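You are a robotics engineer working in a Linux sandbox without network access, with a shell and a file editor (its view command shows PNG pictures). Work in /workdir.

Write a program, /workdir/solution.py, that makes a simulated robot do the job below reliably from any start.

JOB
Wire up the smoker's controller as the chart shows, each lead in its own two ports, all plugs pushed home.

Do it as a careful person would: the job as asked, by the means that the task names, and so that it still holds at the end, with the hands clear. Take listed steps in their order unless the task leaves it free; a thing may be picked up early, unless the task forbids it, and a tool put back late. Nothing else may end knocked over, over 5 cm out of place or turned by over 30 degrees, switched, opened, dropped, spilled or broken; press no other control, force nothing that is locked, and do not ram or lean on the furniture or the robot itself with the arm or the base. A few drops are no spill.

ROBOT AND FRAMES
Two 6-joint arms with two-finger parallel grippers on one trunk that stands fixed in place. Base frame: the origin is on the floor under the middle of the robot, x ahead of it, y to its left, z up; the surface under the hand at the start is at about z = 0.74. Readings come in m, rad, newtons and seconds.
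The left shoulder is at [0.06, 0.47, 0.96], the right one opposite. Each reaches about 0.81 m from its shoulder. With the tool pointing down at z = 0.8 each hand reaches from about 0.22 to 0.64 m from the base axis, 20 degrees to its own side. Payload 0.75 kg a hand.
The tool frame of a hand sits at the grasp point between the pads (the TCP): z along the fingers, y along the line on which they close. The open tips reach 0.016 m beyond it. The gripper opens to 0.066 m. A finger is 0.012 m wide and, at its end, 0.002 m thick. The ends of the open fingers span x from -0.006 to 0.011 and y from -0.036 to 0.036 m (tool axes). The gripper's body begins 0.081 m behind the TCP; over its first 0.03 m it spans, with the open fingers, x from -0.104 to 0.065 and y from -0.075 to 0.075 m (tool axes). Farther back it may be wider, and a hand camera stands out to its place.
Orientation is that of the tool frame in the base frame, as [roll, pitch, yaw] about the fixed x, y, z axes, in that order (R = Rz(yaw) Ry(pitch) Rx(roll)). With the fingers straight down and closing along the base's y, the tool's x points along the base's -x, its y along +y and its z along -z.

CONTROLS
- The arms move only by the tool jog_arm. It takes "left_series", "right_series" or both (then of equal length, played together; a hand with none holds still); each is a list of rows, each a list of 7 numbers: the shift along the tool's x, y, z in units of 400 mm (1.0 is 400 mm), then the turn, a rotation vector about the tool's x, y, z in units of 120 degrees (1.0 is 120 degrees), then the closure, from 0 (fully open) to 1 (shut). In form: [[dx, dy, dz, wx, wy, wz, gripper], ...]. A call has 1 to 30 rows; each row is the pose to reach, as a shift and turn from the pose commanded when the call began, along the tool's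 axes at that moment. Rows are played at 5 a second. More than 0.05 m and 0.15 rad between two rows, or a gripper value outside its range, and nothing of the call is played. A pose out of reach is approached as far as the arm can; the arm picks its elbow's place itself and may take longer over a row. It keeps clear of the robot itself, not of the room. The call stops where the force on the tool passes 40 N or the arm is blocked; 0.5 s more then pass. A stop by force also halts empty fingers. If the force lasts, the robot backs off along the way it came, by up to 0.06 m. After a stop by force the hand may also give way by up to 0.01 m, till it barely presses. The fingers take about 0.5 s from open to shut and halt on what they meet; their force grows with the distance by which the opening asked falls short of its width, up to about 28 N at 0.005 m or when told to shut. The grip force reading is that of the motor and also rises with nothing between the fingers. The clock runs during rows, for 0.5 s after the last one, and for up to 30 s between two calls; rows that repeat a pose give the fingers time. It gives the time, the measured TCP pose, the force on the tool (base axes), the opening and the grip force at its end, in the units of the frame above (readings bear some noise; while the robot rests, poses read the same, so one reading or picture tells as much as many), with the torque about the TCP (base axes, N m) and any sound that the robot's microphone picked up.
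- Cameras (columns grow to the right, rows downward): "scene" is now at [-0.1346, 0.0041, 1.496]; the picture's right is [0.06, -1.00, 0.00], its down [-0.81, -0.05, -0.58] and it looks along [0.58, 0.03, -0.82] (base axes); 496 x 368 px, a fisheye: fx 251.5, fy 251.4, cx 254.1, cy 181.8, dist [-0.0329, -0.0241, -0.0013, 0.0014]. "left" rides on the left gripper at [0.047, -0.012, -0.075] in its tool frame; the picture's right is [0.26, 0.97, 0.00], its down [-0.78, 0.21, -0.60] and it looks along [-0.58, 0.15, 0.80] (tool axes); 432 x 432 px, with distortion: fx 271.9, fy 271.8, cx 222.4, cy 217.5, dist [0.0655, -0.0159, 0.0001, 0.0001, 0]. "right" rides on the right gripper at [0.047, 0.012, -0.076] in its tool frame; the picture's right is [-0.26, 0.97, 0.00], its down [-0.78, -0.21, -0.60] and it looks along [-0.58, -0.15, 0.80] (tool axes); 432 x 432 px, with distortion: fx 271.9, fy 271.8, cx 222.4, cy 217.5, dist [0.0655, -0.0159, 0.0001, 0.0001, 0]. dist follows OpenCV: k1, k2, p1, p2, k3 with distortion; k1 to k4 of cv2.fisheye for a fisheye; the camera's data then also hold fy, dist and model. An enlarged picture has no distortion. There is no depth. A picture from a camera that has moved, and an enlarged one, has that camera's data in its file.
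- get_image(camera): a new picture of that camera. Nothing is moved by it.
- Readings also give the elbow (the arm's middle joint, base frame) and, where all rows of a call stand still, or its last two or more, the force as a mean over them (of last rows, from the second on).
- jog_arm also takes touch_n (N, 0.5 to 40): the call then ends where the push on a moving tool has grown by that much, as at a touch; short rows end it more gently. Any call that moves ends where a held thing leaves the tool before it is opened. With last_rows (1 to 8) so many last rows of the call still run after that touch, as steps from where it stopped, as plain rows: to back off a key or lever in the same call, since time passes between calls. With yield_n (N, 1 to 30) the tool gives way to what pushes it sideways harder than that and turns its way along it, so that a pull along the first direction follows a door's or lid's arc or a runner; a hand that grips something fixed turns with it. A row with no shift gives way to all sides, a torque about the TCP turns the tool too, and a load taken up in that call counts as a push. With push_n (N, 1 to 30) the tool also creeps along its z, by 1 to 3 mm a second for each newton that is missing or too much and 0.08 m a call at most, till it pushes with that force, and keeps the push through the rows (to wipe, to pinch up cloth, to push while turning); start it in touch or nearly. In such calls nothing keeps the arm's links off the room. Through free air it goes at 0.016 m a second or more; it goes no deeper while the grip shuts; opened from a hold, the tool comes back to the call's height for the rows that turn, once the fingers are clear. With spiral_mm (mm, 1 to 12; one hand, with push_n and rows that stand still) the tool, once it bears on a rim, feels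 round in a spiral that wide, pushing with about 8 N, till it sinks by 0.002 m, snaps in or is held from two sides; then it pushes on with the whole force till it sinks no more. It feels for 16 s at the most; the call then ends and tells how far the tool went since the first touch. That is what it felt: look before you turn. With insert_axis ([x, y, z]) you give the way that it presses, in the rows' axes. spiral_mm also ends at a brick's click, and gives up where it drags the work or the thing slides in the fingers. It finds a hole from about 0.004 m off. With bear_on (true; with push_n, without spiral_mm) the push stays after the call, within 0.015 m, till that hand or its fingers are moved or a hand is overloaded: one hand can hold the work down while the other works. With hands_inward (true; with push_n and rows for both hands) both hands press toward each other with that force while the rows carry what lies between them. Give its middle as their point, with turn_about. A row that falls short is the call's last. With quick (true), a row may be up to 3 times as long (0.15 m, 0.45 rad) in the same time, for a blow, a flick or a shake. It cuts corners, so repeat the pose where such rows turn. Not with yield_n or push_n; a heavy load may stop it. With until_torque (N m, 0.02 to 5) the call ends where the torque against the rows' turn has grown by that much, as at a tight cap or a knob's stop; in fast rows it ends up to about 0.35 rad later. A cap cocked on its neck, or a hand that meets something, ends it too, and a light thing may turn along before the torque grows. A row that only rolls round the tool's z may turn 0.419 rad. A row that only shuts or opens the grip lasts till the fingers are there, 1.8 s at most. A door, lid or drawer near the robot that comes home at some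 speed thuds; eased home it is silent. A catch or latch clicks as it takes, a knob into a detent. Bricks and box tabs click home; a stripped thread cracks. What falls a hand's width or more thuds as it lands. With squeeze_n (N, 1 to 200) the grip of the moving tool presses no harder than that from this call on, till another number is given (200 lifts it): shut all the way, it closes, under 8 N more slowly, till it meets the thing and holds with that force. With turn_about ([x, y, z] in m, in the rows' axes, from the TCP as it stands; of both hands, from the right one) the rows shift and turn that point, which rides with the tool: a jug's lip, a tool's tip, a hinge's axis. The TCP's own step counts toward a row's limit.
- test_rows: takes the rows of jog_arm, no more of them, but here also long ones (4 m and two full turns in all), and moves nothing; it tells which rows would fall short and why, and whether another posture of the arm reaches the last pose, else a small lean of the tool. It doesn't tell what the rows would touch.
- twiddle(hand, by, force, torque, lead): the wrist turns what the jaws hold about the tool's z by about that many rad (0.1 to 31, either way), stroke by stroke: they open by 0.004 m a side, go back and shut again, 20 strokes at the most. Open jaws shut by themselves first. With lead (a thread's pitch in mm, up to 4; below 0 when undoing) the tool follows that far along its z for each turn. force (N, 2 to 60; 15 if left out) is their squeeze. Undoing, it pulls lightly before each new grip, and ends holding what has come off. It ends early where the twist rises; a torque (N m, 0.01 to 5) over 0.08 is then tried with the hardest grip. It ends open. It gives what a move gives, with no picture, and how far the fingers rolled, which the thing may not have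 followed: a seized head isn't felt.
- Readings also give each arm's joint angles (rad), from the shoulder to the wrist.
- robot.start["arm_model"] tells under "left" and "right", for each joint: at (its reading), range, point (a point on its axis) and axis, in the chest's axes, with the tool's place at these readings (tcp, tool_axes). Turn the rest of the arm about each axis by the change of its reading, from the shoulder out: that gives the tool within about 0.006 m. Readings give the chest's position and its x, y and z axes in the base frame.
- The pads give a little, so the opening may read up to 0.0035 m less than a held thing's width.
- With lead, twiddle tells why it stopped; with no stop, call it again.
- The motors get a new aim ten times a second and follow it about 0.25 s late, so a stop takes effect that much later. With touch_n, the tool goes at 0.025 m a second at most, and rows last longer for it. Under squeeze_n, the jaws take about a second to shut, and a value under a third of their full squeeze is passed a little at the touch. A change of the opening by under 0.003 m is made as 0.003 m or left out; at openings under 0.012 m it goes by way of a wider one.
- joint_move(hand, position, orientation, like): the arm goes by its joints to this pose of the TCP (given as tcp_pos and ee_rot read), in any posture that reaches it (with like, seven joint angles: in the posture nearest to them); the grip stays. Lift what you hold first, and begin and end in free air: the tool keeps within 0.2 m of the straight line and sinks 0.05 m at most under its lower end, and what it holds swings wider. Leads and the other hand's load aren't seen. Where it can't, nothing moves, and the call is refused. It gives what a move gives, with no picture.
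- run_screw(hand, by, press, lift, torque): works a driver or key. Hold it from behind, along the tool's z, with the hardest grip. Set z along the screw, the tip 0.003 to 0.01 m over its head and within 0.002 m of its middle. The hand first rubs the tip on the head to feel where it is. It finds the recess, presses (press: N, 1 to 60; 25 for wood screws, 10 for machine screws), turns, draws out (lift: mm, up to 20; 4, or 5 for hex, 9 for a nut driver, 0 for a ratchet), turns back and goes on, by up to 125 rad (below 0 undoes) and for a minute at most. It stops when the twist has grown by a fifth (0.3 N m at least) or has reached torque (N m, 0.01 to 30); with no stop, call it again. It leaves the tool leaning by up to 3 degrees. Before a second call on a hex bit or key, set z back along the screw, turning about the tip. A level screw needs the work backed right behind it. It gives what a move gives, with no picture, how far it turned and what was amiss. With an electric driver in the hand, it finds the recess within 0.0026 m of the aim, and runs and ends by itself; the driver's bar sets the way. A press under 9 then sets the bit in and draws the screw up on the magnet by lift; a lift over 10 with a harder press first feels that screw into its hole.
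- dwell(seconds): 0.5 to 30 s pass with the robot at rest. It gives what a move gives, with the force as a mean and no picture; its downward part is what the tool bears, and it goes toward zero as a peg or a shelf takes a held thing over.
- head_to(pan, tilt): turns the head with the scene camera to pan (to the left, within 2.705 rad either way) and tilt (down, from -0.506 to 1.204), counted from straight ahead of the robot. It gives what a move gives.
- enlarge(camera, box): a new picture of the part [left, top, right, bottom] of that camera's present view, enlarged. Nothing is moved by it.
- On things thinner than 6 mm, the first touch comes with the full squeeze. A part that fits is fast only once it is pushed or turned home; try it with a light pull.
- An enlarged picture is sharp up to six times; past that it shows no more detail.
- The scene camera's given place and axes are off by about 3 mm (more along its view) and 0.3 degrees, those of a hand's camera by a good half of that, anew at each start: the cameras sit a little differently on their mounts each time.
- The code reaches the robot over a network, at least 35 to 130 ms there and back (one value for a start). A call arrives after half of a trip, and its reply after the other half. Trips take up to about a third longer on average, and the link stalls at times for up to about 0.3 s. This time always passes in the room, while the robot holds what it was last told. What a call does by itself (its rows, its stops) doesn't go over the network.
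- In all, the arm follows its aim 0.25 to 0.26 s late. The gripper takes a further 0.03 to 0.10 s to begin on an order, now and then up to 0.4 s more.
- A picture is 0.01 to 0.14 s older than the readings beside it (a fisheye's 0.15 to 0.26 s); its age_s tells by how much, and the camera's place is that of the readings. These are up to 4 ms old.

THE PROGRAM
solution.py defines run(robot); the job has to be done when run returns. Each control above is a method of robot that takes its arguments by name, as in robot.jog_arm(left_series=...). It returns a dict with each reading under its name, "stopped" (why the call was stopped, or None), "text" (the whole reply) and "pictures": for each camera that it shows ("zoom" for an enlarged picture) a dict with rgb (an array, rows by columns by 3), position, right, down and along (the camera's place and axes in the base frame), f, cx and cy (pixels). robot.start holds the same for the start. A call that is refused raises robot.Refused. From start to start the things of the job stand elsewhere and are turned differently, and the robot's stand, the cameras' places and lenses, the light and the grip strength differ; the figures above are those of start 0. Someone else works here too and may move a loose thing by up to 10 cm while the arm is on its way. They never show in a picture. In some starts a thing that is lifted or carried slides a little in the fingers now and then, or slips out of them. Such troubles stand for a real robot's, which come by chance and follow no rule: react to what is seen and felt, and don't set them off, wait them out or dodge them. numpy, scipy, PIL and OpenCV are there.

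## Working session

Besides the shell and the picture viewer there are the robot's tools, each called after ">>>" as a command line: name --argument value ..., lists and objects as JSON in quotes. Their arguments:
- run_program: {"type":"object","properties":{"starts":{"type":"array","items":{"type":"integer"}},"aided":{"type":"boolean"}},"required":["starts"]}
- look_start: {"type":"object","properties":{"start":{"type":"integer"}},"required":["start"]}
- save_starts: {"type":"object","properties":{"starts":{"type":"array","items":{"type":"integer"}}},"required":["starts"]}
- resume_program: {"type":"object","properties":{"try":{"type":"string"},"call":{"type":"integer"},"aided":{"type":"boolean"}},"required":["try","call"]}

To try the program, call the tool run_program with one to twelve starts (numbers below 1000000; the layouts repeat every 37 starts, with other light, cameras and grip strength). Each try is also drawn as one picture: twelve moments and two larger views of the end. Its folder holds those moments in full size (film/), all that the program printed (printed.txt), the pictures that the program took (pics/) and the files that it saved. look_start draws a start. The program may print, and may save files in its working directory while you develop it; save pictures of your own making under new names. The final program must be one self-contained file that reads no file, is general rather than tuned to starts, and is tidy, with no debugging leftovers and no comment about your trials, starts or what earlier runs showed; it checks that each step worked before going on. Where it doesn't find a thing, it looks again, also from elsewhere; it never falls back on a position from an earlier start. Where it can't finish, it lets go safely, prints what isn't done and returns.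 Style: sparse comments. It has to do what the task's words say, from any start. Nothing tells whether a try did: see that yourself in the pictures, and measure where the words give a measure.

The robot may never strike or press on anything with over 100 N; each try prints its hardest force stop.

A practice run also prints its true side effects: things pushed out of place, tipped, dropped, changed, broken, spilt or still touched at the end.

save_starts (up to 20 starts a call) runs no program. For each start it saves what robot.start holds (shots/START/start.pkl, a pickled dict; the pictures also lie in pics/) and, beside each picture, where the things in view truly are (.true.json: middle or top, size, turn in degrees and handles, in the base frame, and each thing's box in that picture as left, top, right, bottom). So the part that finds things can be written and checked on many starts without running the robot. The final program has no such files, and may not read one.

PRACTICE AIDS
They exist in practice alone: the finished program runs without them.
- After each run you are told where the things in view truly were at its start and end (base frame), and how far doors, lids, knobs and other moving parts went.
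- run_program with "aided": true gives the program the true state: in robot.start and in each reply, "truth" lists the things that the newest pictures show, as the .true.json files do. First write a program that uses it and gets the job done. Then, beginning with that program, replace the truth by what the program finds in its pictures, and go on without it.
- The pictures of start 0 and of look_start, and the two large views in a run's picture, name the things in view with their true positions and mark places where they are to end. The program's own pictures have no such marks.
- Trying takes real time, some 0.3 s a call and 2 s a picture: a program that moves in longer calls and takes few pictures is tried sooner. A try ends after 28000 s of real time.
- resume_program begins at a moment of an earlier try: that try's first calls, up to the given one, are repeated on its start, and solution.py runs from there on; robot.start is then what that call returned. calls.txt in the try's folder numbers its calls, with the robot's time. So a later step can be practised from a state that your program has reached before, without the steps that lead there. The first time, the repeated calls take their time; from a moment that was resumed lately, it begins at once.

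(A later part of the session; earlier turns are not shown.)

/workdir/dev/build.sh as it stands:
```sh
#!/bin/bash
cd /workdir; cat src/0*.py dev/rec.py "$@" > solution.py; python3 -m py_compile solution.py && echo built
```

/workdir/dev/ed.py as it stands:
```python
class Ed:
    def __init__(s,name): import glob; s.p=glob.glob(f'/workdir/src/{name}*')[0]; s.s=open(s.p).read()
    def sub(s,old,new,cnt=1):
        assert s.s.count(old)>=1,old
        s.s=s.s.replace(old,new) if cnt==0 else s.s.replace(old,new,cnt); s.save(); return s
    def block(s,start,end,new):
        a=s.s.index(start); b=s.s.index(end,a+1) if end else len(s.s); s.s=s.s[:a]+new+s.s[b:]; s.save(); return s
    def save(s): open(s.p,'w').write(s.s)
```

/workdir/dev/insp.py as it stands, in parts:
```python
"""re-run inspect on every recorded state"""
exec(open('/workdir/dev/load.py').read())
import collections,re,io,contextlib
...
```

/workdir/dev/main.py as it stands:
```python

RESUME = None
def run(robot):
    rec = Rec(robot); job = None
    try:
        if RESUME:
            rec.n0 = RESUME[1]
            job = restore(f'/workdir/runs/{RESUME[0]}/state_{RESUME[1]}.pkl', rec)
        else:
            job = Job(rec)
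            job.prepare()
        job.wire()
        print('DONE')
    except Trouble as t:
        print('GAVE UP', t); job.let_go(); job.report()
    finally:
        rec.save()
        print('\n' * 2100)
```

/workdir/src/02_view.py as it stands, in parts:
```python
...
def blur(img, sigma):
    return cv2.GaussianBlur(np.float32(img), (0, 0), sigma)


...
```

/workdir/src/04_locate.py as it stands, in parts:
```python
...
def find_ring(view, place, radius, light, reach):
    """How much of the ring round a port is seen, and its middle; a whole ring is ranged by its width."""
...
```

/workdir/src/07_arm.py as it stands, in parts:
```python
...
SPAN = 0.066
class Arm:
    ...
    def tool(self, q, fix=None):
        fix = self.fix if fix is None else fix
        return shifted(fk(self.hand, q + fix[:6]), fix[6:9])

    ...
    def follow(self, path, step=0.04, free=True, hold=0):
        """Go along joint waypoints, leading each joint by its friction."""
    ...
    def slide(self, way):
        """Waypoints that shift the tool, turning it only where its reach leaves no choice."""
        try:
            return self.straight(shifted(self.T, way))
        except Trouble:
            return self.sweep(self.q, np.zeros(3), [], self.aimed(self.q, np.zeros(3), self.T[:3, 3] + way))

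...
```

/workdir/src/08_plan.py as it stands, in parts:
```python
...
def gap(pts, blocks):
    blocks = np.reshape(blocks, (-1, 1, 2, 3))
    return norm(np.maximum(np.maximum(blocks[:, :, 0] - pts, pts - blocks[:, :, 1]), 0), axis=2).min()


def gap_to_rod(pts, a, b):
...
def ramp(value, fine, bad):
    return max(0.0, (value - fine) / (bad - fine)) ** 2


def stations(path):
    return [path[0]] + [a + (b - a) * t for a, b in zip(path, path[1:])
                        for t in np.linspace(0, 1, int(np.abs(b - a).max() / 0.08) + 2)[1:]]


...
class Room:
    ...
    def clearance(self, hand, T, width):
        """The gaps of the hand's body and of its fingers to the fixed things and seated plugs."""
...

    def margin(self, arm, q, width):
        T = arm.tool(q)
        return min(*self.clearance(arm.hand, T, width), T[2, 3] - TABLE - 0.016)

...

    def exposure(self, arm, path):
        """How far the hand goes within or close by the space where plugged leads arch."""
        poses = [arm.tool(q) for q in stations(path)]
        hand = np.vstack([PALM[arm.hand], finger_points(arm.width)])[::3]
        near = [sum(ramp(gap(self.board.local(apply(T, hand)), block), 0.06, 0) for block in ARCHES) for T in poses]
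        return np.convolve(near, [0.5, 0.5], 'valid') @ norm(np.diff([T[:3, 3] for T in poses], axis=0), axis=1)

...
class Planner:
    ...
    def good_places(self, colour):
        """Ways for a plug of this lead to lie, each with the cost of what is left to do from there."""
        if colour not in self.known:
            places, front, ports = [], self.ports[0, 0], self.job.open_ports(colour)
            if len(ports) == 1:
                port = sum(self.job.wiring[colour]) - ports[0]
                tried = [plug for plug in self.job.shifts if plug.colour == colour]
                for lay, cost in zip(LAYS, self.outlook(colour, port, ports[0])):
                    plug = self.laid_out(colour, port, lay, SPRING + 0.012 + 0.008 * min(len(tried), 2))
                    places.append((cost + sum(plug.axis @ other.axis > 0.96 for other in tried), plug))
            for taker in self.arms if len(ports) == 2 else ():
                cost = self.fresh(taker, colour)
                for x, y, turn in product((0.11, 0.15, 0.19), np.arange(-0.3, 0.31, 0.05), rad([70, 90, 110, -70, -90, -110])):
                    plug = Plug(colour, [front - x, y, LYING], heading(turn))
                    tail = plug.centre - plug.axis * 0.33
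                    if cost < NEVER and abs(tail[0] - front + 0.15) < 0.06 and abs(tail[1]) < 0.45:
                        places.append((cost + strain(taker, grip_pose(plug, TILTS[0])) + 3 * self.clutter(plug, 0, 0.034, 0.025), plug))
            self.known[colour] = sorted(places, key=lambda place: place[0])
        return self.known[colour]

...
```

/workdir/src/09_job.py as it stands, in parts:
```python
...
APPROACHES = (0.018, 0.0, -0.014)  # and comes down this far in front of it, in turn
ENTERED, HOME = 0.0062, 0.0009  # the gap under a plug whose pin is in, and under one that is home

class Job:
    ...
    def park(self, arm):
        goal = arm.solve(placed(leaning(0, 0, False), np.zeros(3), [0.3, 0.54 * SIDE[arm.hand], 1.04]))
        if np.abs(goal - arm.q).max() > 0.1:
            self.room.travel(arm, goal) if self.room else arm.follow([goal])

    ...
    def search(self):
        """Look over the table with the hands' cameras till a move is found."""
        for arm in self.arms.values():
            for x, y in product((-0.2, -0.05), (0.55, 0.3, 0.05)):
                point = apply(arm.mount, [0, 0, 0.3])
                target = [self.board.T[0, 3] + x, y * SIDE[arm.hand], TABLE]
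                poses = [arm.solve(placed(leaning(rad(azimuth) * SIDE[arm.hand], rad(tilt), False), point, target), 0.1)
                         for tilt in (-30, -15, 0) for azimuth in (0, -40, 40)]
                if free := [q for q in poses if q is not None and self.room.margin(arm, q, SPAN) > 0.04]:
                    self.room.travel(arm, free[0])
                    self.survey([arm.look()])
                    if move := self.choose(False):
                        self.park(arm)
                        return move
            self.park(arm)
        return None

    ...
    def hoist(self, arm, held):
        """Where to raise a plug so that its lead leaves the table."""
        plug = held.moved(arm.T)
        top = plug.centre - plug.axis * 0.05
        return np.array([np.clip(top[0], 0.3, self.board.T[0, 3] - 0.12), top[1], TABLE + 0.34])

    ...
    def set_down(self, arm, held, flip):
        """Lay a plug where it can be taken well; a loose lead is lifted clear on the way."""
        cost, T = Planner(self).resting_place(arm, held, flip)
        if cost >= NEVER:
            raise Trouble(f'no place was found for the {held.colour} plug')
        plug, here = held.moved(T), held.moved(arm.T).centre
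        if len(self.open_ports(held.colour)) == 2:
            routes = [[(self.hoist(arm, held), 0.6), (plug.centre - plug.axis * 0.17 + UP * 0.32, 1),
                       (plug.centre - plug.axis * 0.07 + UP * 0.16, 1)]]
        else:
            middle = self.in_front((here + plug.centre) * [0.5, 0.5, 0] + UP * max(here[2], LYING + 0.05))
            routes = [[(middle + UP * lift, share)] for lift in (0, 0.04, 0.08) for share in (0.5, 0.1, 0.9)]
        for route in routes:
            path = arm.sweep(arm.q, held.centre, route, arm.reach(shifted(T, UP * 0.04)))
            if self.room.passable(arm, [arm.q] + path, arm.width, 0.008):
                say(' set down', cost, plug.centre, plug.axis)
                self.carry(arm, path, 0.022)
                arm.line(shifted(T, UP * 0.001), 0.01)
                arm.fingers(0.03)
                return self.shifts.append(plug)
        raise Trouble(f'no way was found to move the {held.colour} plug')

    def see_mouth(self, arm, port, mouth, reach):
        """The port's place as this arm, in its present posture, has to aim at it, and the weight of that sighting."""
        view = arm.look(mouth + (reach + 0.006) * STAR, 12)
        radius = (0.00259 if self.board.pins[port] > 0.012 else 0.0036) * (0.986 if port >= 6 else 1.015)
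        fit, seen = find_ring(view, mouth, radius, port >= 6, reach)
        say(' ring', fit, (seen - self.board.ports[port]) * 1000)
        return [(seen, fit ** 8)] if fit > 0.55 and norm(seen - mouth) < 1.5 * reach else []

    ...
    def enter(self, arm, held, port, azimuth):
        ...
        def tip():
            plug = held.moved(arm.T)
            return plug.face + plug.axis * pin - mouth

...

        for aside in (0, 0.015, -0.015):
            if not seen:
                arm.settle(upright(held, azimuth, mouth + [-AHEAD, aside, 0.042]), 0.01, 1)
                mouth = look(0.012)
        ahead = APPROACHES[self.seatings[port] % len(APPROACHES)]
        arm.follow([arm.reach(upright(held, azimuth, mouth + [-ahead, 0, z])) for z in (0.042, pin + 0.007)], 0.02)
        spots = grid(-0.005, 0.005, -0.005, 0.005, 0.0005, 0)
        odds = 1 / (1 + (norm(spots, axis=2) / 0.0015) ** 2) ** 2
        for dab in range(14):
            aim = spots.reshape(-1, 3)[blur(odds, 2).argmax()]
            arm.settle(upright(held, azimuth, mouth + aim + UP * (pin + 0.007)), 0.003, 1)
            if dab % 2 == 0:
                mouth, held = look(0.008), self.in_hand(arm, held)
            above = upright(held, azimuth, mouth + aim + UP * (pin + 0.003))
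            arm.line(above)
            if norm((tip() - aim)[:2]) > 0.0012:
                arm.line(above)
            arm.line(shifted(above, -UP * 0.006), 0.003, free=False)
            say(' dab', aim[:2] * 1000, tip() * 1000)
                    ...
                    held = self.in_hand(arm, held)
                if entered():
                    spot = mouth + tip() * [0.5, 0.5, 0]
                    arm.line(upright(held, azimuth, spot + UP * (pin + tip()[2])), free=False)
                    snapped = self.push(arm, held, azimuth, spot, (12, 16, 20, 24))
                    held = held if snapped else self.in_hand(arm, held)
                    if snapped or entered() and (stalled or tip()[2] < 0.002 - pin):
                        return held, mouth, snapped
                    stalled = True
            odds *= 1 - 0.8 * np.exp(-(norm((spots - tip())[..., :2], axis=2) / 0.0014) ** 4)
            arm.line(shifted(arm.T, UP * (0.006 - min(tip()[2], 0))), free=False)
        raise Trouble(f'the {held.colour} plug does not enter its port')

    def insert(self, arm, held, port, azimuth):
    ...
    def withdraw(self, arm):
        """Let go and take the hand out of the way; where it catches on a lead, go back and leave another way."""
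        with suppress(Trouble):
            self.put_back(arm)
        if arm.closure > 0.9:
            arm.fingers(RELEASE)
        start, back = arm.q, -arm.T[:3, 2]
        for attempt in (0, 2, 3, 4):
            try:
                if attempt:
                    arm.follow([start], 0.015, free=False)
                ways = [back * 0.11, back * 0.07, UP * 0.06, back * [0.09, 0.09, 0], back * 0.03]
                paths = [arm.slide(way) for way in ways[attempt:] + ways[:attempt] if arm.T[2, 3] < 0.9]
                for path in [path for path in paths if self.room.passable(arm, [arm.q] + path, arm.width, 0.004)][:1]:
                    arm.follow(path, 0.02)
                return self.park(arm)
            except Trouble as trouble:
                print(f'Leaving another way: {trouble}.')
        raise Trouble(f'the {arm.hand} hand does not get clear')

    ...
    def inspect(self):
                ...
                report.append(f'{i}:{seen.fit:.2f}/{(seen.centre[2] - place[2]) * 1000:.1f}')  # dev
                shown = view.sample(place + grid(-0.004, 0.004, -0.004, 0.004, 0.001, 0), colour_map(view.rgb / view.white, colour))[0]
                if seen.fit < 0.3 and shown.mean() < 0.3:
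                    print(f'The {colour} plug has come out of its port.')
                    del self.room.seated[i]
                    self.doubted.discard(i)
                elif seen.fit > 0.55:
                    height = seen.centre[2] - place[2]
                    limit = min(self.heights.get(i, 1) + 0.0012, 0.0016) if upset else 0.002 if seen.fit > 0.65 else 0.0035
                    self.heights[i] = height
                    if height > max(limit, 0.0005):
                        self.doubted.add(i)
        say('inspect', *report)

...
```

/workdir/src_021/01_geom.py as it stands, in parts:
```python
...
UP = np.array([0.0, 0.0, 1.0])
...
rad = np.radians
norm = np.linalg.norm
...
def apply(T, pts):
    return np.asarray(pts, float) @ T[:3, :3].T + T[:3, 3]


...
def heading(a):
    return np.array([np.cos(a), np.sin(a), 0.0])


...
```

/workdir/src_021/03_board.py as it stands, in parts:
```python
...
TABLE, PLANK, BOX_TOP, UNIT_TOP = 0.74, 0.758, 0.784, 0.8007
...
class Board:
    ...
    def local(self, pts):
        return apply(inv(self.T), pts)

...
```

View /workdir/pics/m.png

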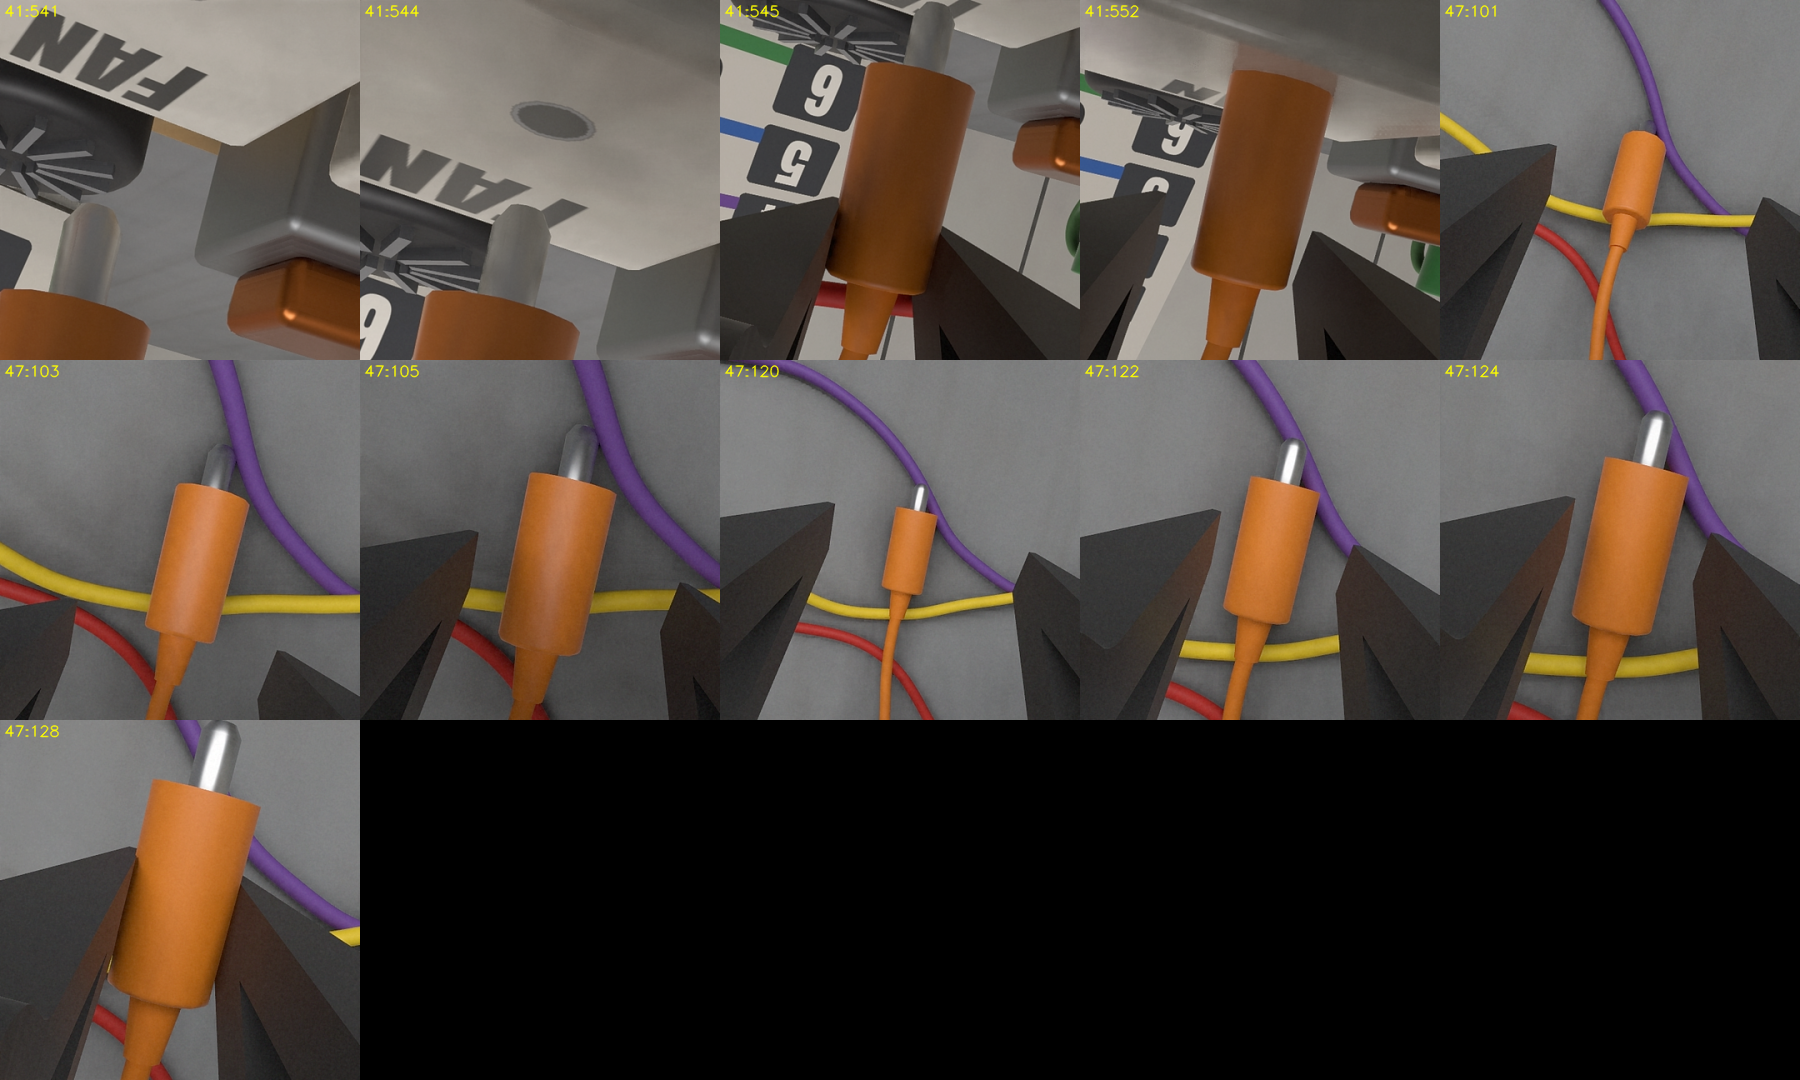

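```bash
cd /workdir; rm -rf src_022; cp -r src src_022; cat > /tmp/p.py <<'E'
import sys; sys.path.insert(0,'/workdir/dev')
from ed import Ed
e=Ed('08')
e.sub("""    blocks = np.reshape(blocks, (-1, 1, 2, 3))
    return norm(np.maximum(np.maximum(blocks[:, :, 0] - pts, pts - blocks[:, :, 1]), 0), axis=2).min()
""","""    blocks = np.reshape(blocks, (-1, 1, 2, 3))
    out = np.maximum(blocks[:, :, 0] - pts, pts - blocks[:, :, 1])
    return (norm(np.maximum(out, 0), axis=2) + np.minimum(out.max(2), 0)).min()
""")
e.block("    def margin(self","    def exposure","""    def margins(self, arm, q, width):
        T = arm.tool(q)
        return np.array([min(self.clearance(arm.hand, T, width)), T[2, 3] - TABLE - 0.016])

    def passable(self, arm, path, width, least):
        ends = np.minimum(self.margins(arm, path[0], width), self.margins(arm, path[-1], width))
        least = np.minimum(least, ends - 0.2 * np.abs(ends) - 0.0003)
        return all((self.margins(arm, q, width) >= least).all() for q in stations(path)[1:])

""")
e.sub("ramp(gap(self.board.local(apply(T, hand)), block), 0.06, 0)","min(ramp(gap(self.board.local(apply(T, hand)), block), 0.06, 0), 1)")
e.sub("product((0.11, 0.15, 0.19), np.arange(-0.3, 0.31, 0.05), rad([70, 90, 110, -70, -90, -110]))","product((0.1, 0.13, 0.16), np.arange(-0.3, 0.31, 0.05), rad([78, 90, 102, -78, -90, -102]))")
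e.sub("abs(tail[0] - front + 0.15) < 0.06","abs(tail[0] - front + 0.135) < 0.045")
e=Ed('09')
e.sub("self.room.margin(arm, q, SPAN) > 0.04","self.room.margins(arm, q, SPAN).min() > 0.04")
e.sub("np.clip(top[0], 0.3, self.board.T[0, 3] - 0.12)","max(np.clip(top[0], front - 0.17, front - 0.12), 0.3)")
e.sub("        top = plug.centre - plug.axis * 0.05\n","        top, front = plug.centre - plug.axis * 0.05, self.board.T[0, 3]\n")
e.sub("""(plug.centre - plug.axis * 0.17 + UP * 0.32, 1),
                       (plug.centre - plug.axis * 0.07 + UP * 0.16, 1)]]""","""(plug.centre - plug.axis * back + UP * 0.32, 1),
                       (plug.centre - plug.axis * back * 0.42 + UP * 0.16, 1)] for back in (0.22, 0.17)]""")
e.sub("""        radius = (0.00259 if self.board.pins[port] > 0.012 else 0.0036) * (0.986 if port >= 6 else 1.015)
        fit, seen = find_ring(view, mouth, radius, port >= 6, reach)
""","""        fit, seen = find_ring(view, mouth, RINGS[int(port >= 6), int(self.board.pins[port] > 0.012)], port >= 6, reach)
""")
e.sub("ENTERED, HOME =","RINGS = np.array([[0.00364, 0.0026], [0.00355, 0.002554]])  # radii of wide and narrow ports, on a box and on the controller\nENTERED, HOME =")
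e.sub("""        odds = 1 / (1 + (norm(spots, axis=2) / 0.0015) ** 2) ** 2
        for dab in range(14):
            aim = spots.reshape(-1, 3)[blur(odds, 2).argmax()]
""","""        untried, touches = np.ones(spots.shape[:2]), []
        for dab in range(14):
            # a lid that is met lower than it looked also lies farther along the line of sight
            likely = heading(azimuth) * np.clip(-1.3 * (np.median(touches or -0.001) + 0.001), -0.003, 0.003)
            aim = spots.reshape(-1, 3)[blur(untried / (1 + (norm(spots - likely, axis=2) / 0.0015) ** 2) ** 2, 2).argmax()]
""")
e.sub("""                    stalled = True
            odds *= 1""","""                    stalled = True
                elif tip()[2] > -0.0035:
                    touches.append(tip()[2])
            untried *= 1""")
e.sub("""                for path in [path for path in paths if self.room.passable(arm, [arm.q] + path, arm.width, 0.004)][:1]:
                    arm.follow(path, 0.02)
""","""                if paths:
                    arm.follow(max(paths, key=lambda path: self.room.passable(arm, [arm.q] + path, arm.width, 0.004)), 0.02)
""")
e.sub("""                    limit = min(self.heights.get(i, 1) + 0.0012, 0.0016) if upset else 0.002 if seen.fit > 0.65 else 0.0035
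                    self.heights[i] = height
                    if height > max(limit, 0.0005):
                        self.doubted.add(i)
""","""                    before = self.heights.setdefault(i, [])
                    usual = np.median(before or 0.0005)
                    if height > max(usual + (0.0012 if upset else 0.002 if seen.fit > 0.65 else 0.003), 0.0006):
                        self.doubted.add(i)
                    before.append(height)
""")
E
python3 /tmp/p.py; grep -n "margin(" src/*.py dev/*.py | head; cat dev/insp.py; for s in 37 40 41 43 45; do grep '^inspect' runs/022_start$s/printed.txt | tail -4; done
```

```text
dev/arm.py:35:        c = [q for q in ik_all(self.hand, T) if margin(q - self.offset) > 0.02]
dev/base.py:58:        c = [x for x in ik_all(h, T) if margin(x) > 0]
dev/kin.py:91:def margin(q):
"""re-run inspect on every recorded state"""
exec(open('/workdir/dev/load.py').read())
import collections,re,io,contextlib
class Seq:
    Refused=KeyError
    def enlarge(s,**k):
        while not (s.L[s.i][0]=='enlarge' and s.L[s.i][1]['camera']=='scene'): s.i+=1
        s.i+=1; return Rec.unpack(s,s.L[s.i-1][2])
for d in sorted(glob.glob('/workdir/runs/'+sys.argv[1])):
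    L=pickle.load(open(d+'/log.pkl','rb')); S=collections.defaultdict(list); r=Seq(); r.L=L
    for n in sorted(int(f.split('_')[-1][:-4]) for f in glob.glob(d+'/state_*')):
        job=restore(f'{d}/state_{n}.pkl',r); r.i=n+1; b=io.StringIO()
        with contextlib.redirect_stdout(b): job.inspect()
        for p,f,h in re.findall(r'(\d+):([\d.]+)/(-?[\d.]+)',b.getvalue()): S[int(p)].append((float(f),float(h)))
    print(d[14:],flush=True)
    for p,v in sorted(S.items()):
        h=[x[1] for x in v]
        if max(h)>0.9 or min(h)<-1.5 or min(x[0] for x in v)<0.4: print('  ',p,' '.join(f'{a*100:.0f}/{b}' for a,b in v))
inspect 0:0.62/1.4 1:0.84/0.1 2:0.65/0.7 7:0.66/0.4 6:0.71/0.3 9:0.82/-0.9 11:0.84/0.3 4:0.81/-0.5 5:0.71/0.7
inspect 0:0.62/1.6 1:0.84/0.1 2:0.67/0.7 7:0.66/0.4 6:0.71/0.3 9:0.81/-0.8 11:0.84/0.3 10:0.75/-0.6 4:0.81/-0.4 5:0.79/0.3
inspect 0:0.62/0.6 1:0.85/0.0 2:0.67/0.6 7:0.64/0.3 6:0.83/-0.4 9:0.83/-0.2 11:0.61/0.5 10:0.69/-0.3 8:0.86/-0.1 4:0.81/-0.4 5:0.78/0.3
inspect 0:0.62/1.6 1:0.83/0.1 2:0.67/0.6 7:0.66/0.3 6:0.77/-0.4 9:0.79/-0.1 11:0.83/0.3 10:0.72/-0.5 8:0.86/0.0 4:0.81/-0.4 5:0.78/0.3 3:0.81/-0.7
inspect 0:0.67/0.4 1:0.83/-0.6 2:0.80/0.4 11:0.83/-0.6 10:0.81/-1.5 7:0.86/0.1 6:0.81/-0.7 4:0.65/-0.3 5:0.81/-0.1
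inspect 0:0.68/0.4 1:0.84/-0.6 2:0.71/0.3 11:0.83/-0.5 10:0.83/-1.3 7:0.73/0.2 6:0.65/-0.6 9:0.80/-0.9 4:0.66/-0.3 5:0.82/-0.1
inspect 0:0.66/0.4 1:0.83/-0.6 2:0.69/0.3 11:0.73/-0.7 10:0.64/-1.3 7:0.72/0.0 6:0.62/-0.7 9:0.76/-1.0 8:0.87/-0.7 4:0.65/-0.3 5:0.82/-0.1
inspect 0:0.68/0.4 1:0.84/-0.6 2:0.68/0.4 11:0.83/-0.4 10:0.83/-1.2 7:0.71/0.2 6:0.62/-0.5 9:0.79/-1.1 8:0.87/-0.5 4:0.67/-1.3 5:0.82/-0.1 3:0.80/-0.6
inspect 0:0.78/0.3 2:0.77/-0.0 10:0.71/0.2 7:0.81/-0.1 11:0.80/-0.2 8:0.86/-0.4 5:0.63/0.9 4:0.66/-0.2 3:0.80/-0.6
inspect 0:0.77/0.4 2:0.65/-0.0 10:0.70/0.3 7:0.72/-0.2 11:0.80/-0.2 8:0.86/-0.4 9:0.79/-0.8 5:0.62/0.9 4:0.66/-0.2 3:0.80/-0.5
inspect 0:0.79/0.5 2:0.60/-0.0 10:0.69/0.4 7:0.62/0.6 11:0.80/-0.2 8:0.86/-0.4 9:0.78/-0.8 6:0.68/-0.4 5:0.64/0.9 4:0.67/-0.2 3:0.80/-0.5
inspect 0:0.80/0.5 2:0.59/0.0 1:0.84/-0.7 10:0.69/0.4 7:0.61/0.4 11:0.80/-0.2 8:0.86/-0.4 9:0.80/-0.9 6:0.71/-0.2 5:0.64/0.9 4:0.66/-0.2 3:0.80/-0.5
inspect 1:0.53/1.5 0:0.81/-0.1 2:0.47/-0.1 10:0.63/-0.3 6:0.68/-0.0 7:0.77/-0.0 9:0.82/-0.6 8:0.86/-0.3 5:0.82/-0.0
inspect 1:0.53/1.5 0:0.80/-0.1 2:0.47/-0.0 10:0.72/-0.0 6:0.70/-0.0 7:0.78/-0.0 9:0.83/-0.5 8:0.86/-0.2 5:0.81/0.0 3:0.82/-0.3
inspect 1:0.52/1.5 0:0.81/-0.1 2:0.47/-0.0 10:0.69/0.3 6:0.68/-0.0 7:0.76/0.0 9:0.82/-0.5 8:0.86/-0.2 5:0.78/1.1 3:0.81/-0.3 4:0.78/-0.0
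inspect 1:0.52/1.4 0:0.81/-0.1 2:0.47/-0.0 10:0.72/0.1 6:0.69/-0.1 7:0.78/-0.0 9:0.81/-0.5 8:0.86/-0.2 11:0.82/-0.2 5:0.78/1.2 3:0.82/-0.3 4:0.62/0.1
inspect 1:0.86/0.1 0:0.76/1.0 11:0.81/-0.1 10:0.58/-0.1 6:0.84/-0.2 7:0.83/-0.3 8:0.87/-0.0 4:0.70/-0.2 5:0.81/0.9
inspect 1:0.86/0.1 0:0.77/1.0 11:0.81/-0.1 10:0.78/-0.8 6:0.85/-0.2 7:0.82/-0.3 8:0.87/-0.1 4:0.70/-0.2 5:0.81/0.8 3:0.87/-0.5
inspect 1:0.84/0.1 0:0.78/0.9 2:0.78/0.9 11:0.81/-0.1 10:0.79/-0.7 6:0.84/-0.2 7:0.82/-0.3 8:0.87/-0.1 4:0.71/-0.2 5:0.81/0.1 3:0.87/-0.5
inspect 1:0.83/0.1 0:0.78/0.9 2:0.65/0.9 11:0.81/-0.1 10:0.76/-0.8 6:0.84/-0.3 7:0.64/-0.3 8:0.87/-0.1 9:0.84/-1.1 4:0.71/-0.1 5:0.82/0.8 3:0.87/-0.5
```

```bash
cd /workdir; cat > /tmp/p.py <<'E'
import sys; sys.path.insert(0,'/workdir/dev')
from ed import Ed
e=Ed('09')
e.block("                ways = [back * 0.11","                return self.park(arm)","""                if arm.T[2, 3] < 0.9:
                    ways = [back * 0.11, back * 0.07, UP * 0.06, back * [0.09, 0.09, 0], back * 0.03]
                    paths = [arm.slide(way) for way in ways[attempt:] + ways[:attempt]]
                    free = [path for path in paths if self.room.passable(arm, [arm.q] + path, arm.width, 0.004)]
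                    arm.follow(free[0] if free else arm.slide(UP * 0.06), 0.02)
""")
E
python3 /tmp/p.py; cat > dev/events.py <<'E'
import re,glob,sys,numpy as np
for f in sorted(sum([glob.glob(f'runs/{r}_start*/printed.txt') for r in sys.argv[1:]],[])):
    prev=None; last={}; touched=set()
    for l in open(f):
        w=l.split()
        if not w: continue
        vec=lambda k=0: np.array([float(x) for x in re.findall(r'\[(.*?)\]',l)[k].split()])
        if w[0]=='MOVE': n=w[1]; col=w[3]; at=vec(); held=None; pushed=False
        elif w[0]=='sight':
            d=np.linalg.norm(vec()[:2]-at); at=vec()[:2]
            if d>0.012: print(f[5:16],n,col,'moved',round(d*1000))
        elif w[0]=='push': pushed=True
        elif w[0]=='in':
            h=vec(); a=vec(1)
            if held is not None and not pushed and (np.linalg.norm(h-held[0])>3.5 or abs(a-held[1]).max()>9): print(f[5:16],n,col,'slid',(h-held[0]).round(1),(a-held[1]).round(0))
            held=h,a
        elif w[0]=='Trying': print(f[5:16],n,l.strip()[14:90])
E
python3 dev/events.py 021 022
```

```text
021_start1/ 404 the yellow plug has slipped out.
021_start1/ 426 the left arm stopped in row 4 (left hand): the arm was blocked; the commande
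021_start1/ 629 the yellow plug is not in plain view where it was.
021_start1/ 640 the yellow plug is not in plain view where it was.
021_start1/ 651 the yellow plug is not in plain view where it was.
021_start1/ 662 the yellow plug is not in plain view where it was.
021_start1/ 673 the yellow plug is not in plain view where it was.
021_start1/ 685 the right arm refused to move: row 1 steps farther than a row can; nothing m
021_start3/ 499 no way was found to carry the purple plug.
021_start3/ 523 no way was found to carry the purple plug.
022_start46 96 the green plug does not enter its port.
022_start46 591 blue slid [-1.1 -0.7  3.4] [-0.  2.]
022_start47 98 the fingers did not shut on the orange plug alone.
```

```bash
cd /workdir; dev/build.sh dev/main.py; sed -n 1,60p dev/virt.py; time timeout 550 python3 dev/virt.py 2,7 q 2>&1 | tail -40 | cut -c1-170
```

```text
built
"""planner and paths only: perception and contact are stubbed"""
exec(open('/workdir/dev/load.py').read())
import os
WIR={'orange': [1, 6], 'red': [0, 7], 'yellow': [3, 8], 'purple': [2, 9], 'blue': [5, 10], 'green': [4, 11]}
if not os.path.exists('/workdir/dev/layouts.pkl'):
    out=[]
    for s in range(12):
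        job,L=replay_board('013_start0'); b,V,_=old_board(s); job.board=b; job.room=Room(b); job.wiring=WIR; job.white=V[0].white
        it=iter([V[0],V[5],V[6]]); job.scene=lambda *a: next(it); job.survey(); print(s,b.pins[:6])
        out.append((b.T,{c:[(p.centre,p.axis,p.fit) for p in v] for c,v in job.loose.items()},job.strands,job.covered))
    pickle.dump(out,open('/workdir/dev/layouts.pkl','wb'))
import copy
BASE,L=replay_board('013_start0'); BASE.robot=None
for a in BASE.arms.values(): a.robot=None
quiet=len(sys.argv)>2
_say=say
def say(*a):
    if a[0] in(' lay',' bring',' set down') or (not quiet and a[0]!='MOVE'): print(' ',*a[:(2 if a[0]==' set down' else 6)],end='')
def mark(j): pass
def follow(s,path,step=0.04,free=True,hold=0): s.q=np.array(path[-1])
Arm.follow=follow; Arm.play=lambda s,*a,**k: None
def fingers(s,w,rows=3): s.closure=1-w/SPAN; s.width=max(w,0.0137)
Arm.fingers=fingers
rng=np.random.default_rng(0)
class V(Job):
    def survey(s,v): pass
    def overview(s): pass
    def inspect(s): pass
    def sight(s,arm,plug,spread): return Plug(plug.colour,plug.centre,plug.axis,1)
    def in_hand(s,arm,held): return held
    def insert(s,arm,held,port,az): arm.line(upright(held,az,s.board.ports[port])); s.trail=[]; arm.fingers(RELEASE); s.room.seated[port]=held.colour
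    def perform(s,m):
        c=m.grip.plug.colour
        print(f"\n{c:6s} {m.grip.arm.hand[0]} cost {m.cost:.1f} grip {m.grip.cost:.1f} port {m.port}",np.round(np.degrees([m.grip.tilt,m.grip.yaw,m.azimuth or 0,(m.lay or np.pi)-np.pi])),m.grip.flip,end='')
        s.robot.n=0; Job.perform(s,m); s.strands[c]=np.zeros((0,3)); s.covered={k:0 for k in s.covered}
        if m.port is None: s.loose[c]=[gripped(c,m.grip.tilt,m.grip.flip).moved(m.grip.arm.T)]
        elif m.lay is not None: s.loose[c]=[Plug(c,(s.board.ports[m.port]+heading(m.lay+rng.normal()*0.2)*rng.uniform(.11,.22))*[1,1,0]+UP*LYING,heading(m.lay+rng.normal()*0.4),1)]
for k,(T,loose,strands,covered) in enumerate(pickle.load(open('/workdir/dev/layouts.pkl','rb'))):
    if str(k) not in sys.argv[1].split(',') and sys.argv[1]!='all': continue
    job=copy.deepcopy(BASE); job.robot=Feed(L); job.__class__=V; job.board.T=T; job.wiring=WIR; t0=time.time()
    job.rank(); job.loose={c:[Plug(c,*p) for p in v] for c,v in loose.items()}; job.strands=strands; job.covered=covered
    print('\n== layout',k,T[:2,3],end='')
    try: job.wire()
    except Trouble as t: print('\nGAVE UP',t)
    print(f' {time.time()-t0:.0f}s',end='')

== layout 2 [0.5082 0.0046]
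green  r cost 0.9 grip 0.1 port 4 [ 40.   0. -50.  10.] 1   lay None 45 0 0.17 36
green  r cost -4.0 grip 4.0 port 11 [24. 15.  0.  0.] 1   bring 0.13 0.5 32
blue   r cost 0.7 grip 0.1 port 5 [ 40.   0. -20.  40.] 1   lay None 20 0 0.17 24
blue   r cost -8.5 grip 0.5 port 10 [40. 15.  0.  0.] 1   bring 0.13 0.5 25
red    l cost 2.1 grip 0.1 port 0 [ 40.   0.  30. -30.] 1   lay None 30 0 0.17 28
red    l cost -8.9 grip 0.1 port 7 [40.  0.  0.  0.] 1   bring 0.13 0.5 26
purple l cost 2.6 grip 0.1 port 2 [ 40.   0.  40. -20.] 1   lay 45 30 0 0.17 32
purple l cost -7.9 grip 0.0 port 9 [ 24.   0. -20.   0.] 1   bring 0.13 0.5 34
yellow l cost 2.6 grip 0.0 port 8 [ 24.   0. -20.  30.] 1   lay None 30 0 0.17 29
yellow r cost -4.1 grip 0.2 port None [-20.   0.   0.   0.] 1   set down 1.3704492902101877
yellow r cost -7.9 grip 0.1 port 3 [24.  0.  0.  0.] 1   bring 0.13 0.5 36
orange r cost 3.4 grip 0.5 port 6 [ 32. -15.  30. -30.] 1   lay None 30 20 0.17 24
orange l cost -8.4 grip 0.4 port 1 [ 32. -15.   0.   0.] 1   bring 0.13 0.5 40 15s
== layout 7 [ 0.4576 -0.0856]
blue   r cost 2.2 grip 0.1 port 5 [ 40.   0. -20.  40.] 1   lay 45 30 0 0.17 25
blue   r cost -7.3 grip 0.7 port 10 [ 24. -15.   0.   0.] 1   bring 0.13 0.5 32
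red    l cost 2.4 grip 0.1 port 0 [ 40.   0.  10. -50.] 1   lay 45 30 0 0.17 38
red    l cost -8.5 grip 0.5 port 7 [ 40. -15. -10.   0.] 1   bring 0.13 0.5 24
yellow l cost 3.0 grip 0.1 port 8 [ 40.   0. -20.  30.] 1   lay None 30 -20 0.17 24
yellow r cost -2.4 grip 3.0 port None [0. 0. 0. 0.] 1   set down 0.5539868421386743
yellow r cost -8.7 grip 0.0 port 3 [32.  0.  0.  0.] 1   bring 0.13 0.5 38
orange r cost 2.1 grip 0.4 port 6 [ 32.   0.  10. -50.] 1   lay None 30 20 0.17 23
orange l cost -5.8 grip 2.2 port 1 [ 24. -15.   0.   0.] 1   bring 0.13 0.5 36
purple l cost 1.7 grip 0.6 port 2 [ 40. -15. -20.  40.] 1   lay None 30 0 0.17 22
purple l cost -6.7 grip 0.4 port 9 [ 24.  15. -20.   0.] 1   bring 0.13 0.5 20
green  r cost 3.7 grip 3.2 port 4 [ 40. -30. -40.  20.] 1   lay None 30 -20 0.17 28
green  r cost -7.6 grip 0.4 port 11 [24. 15.  0.  0.] 1   bring 0.13 0.5 34 25s
real	0m40.760s
user	0m40.824s
sys	0m0.112s
```

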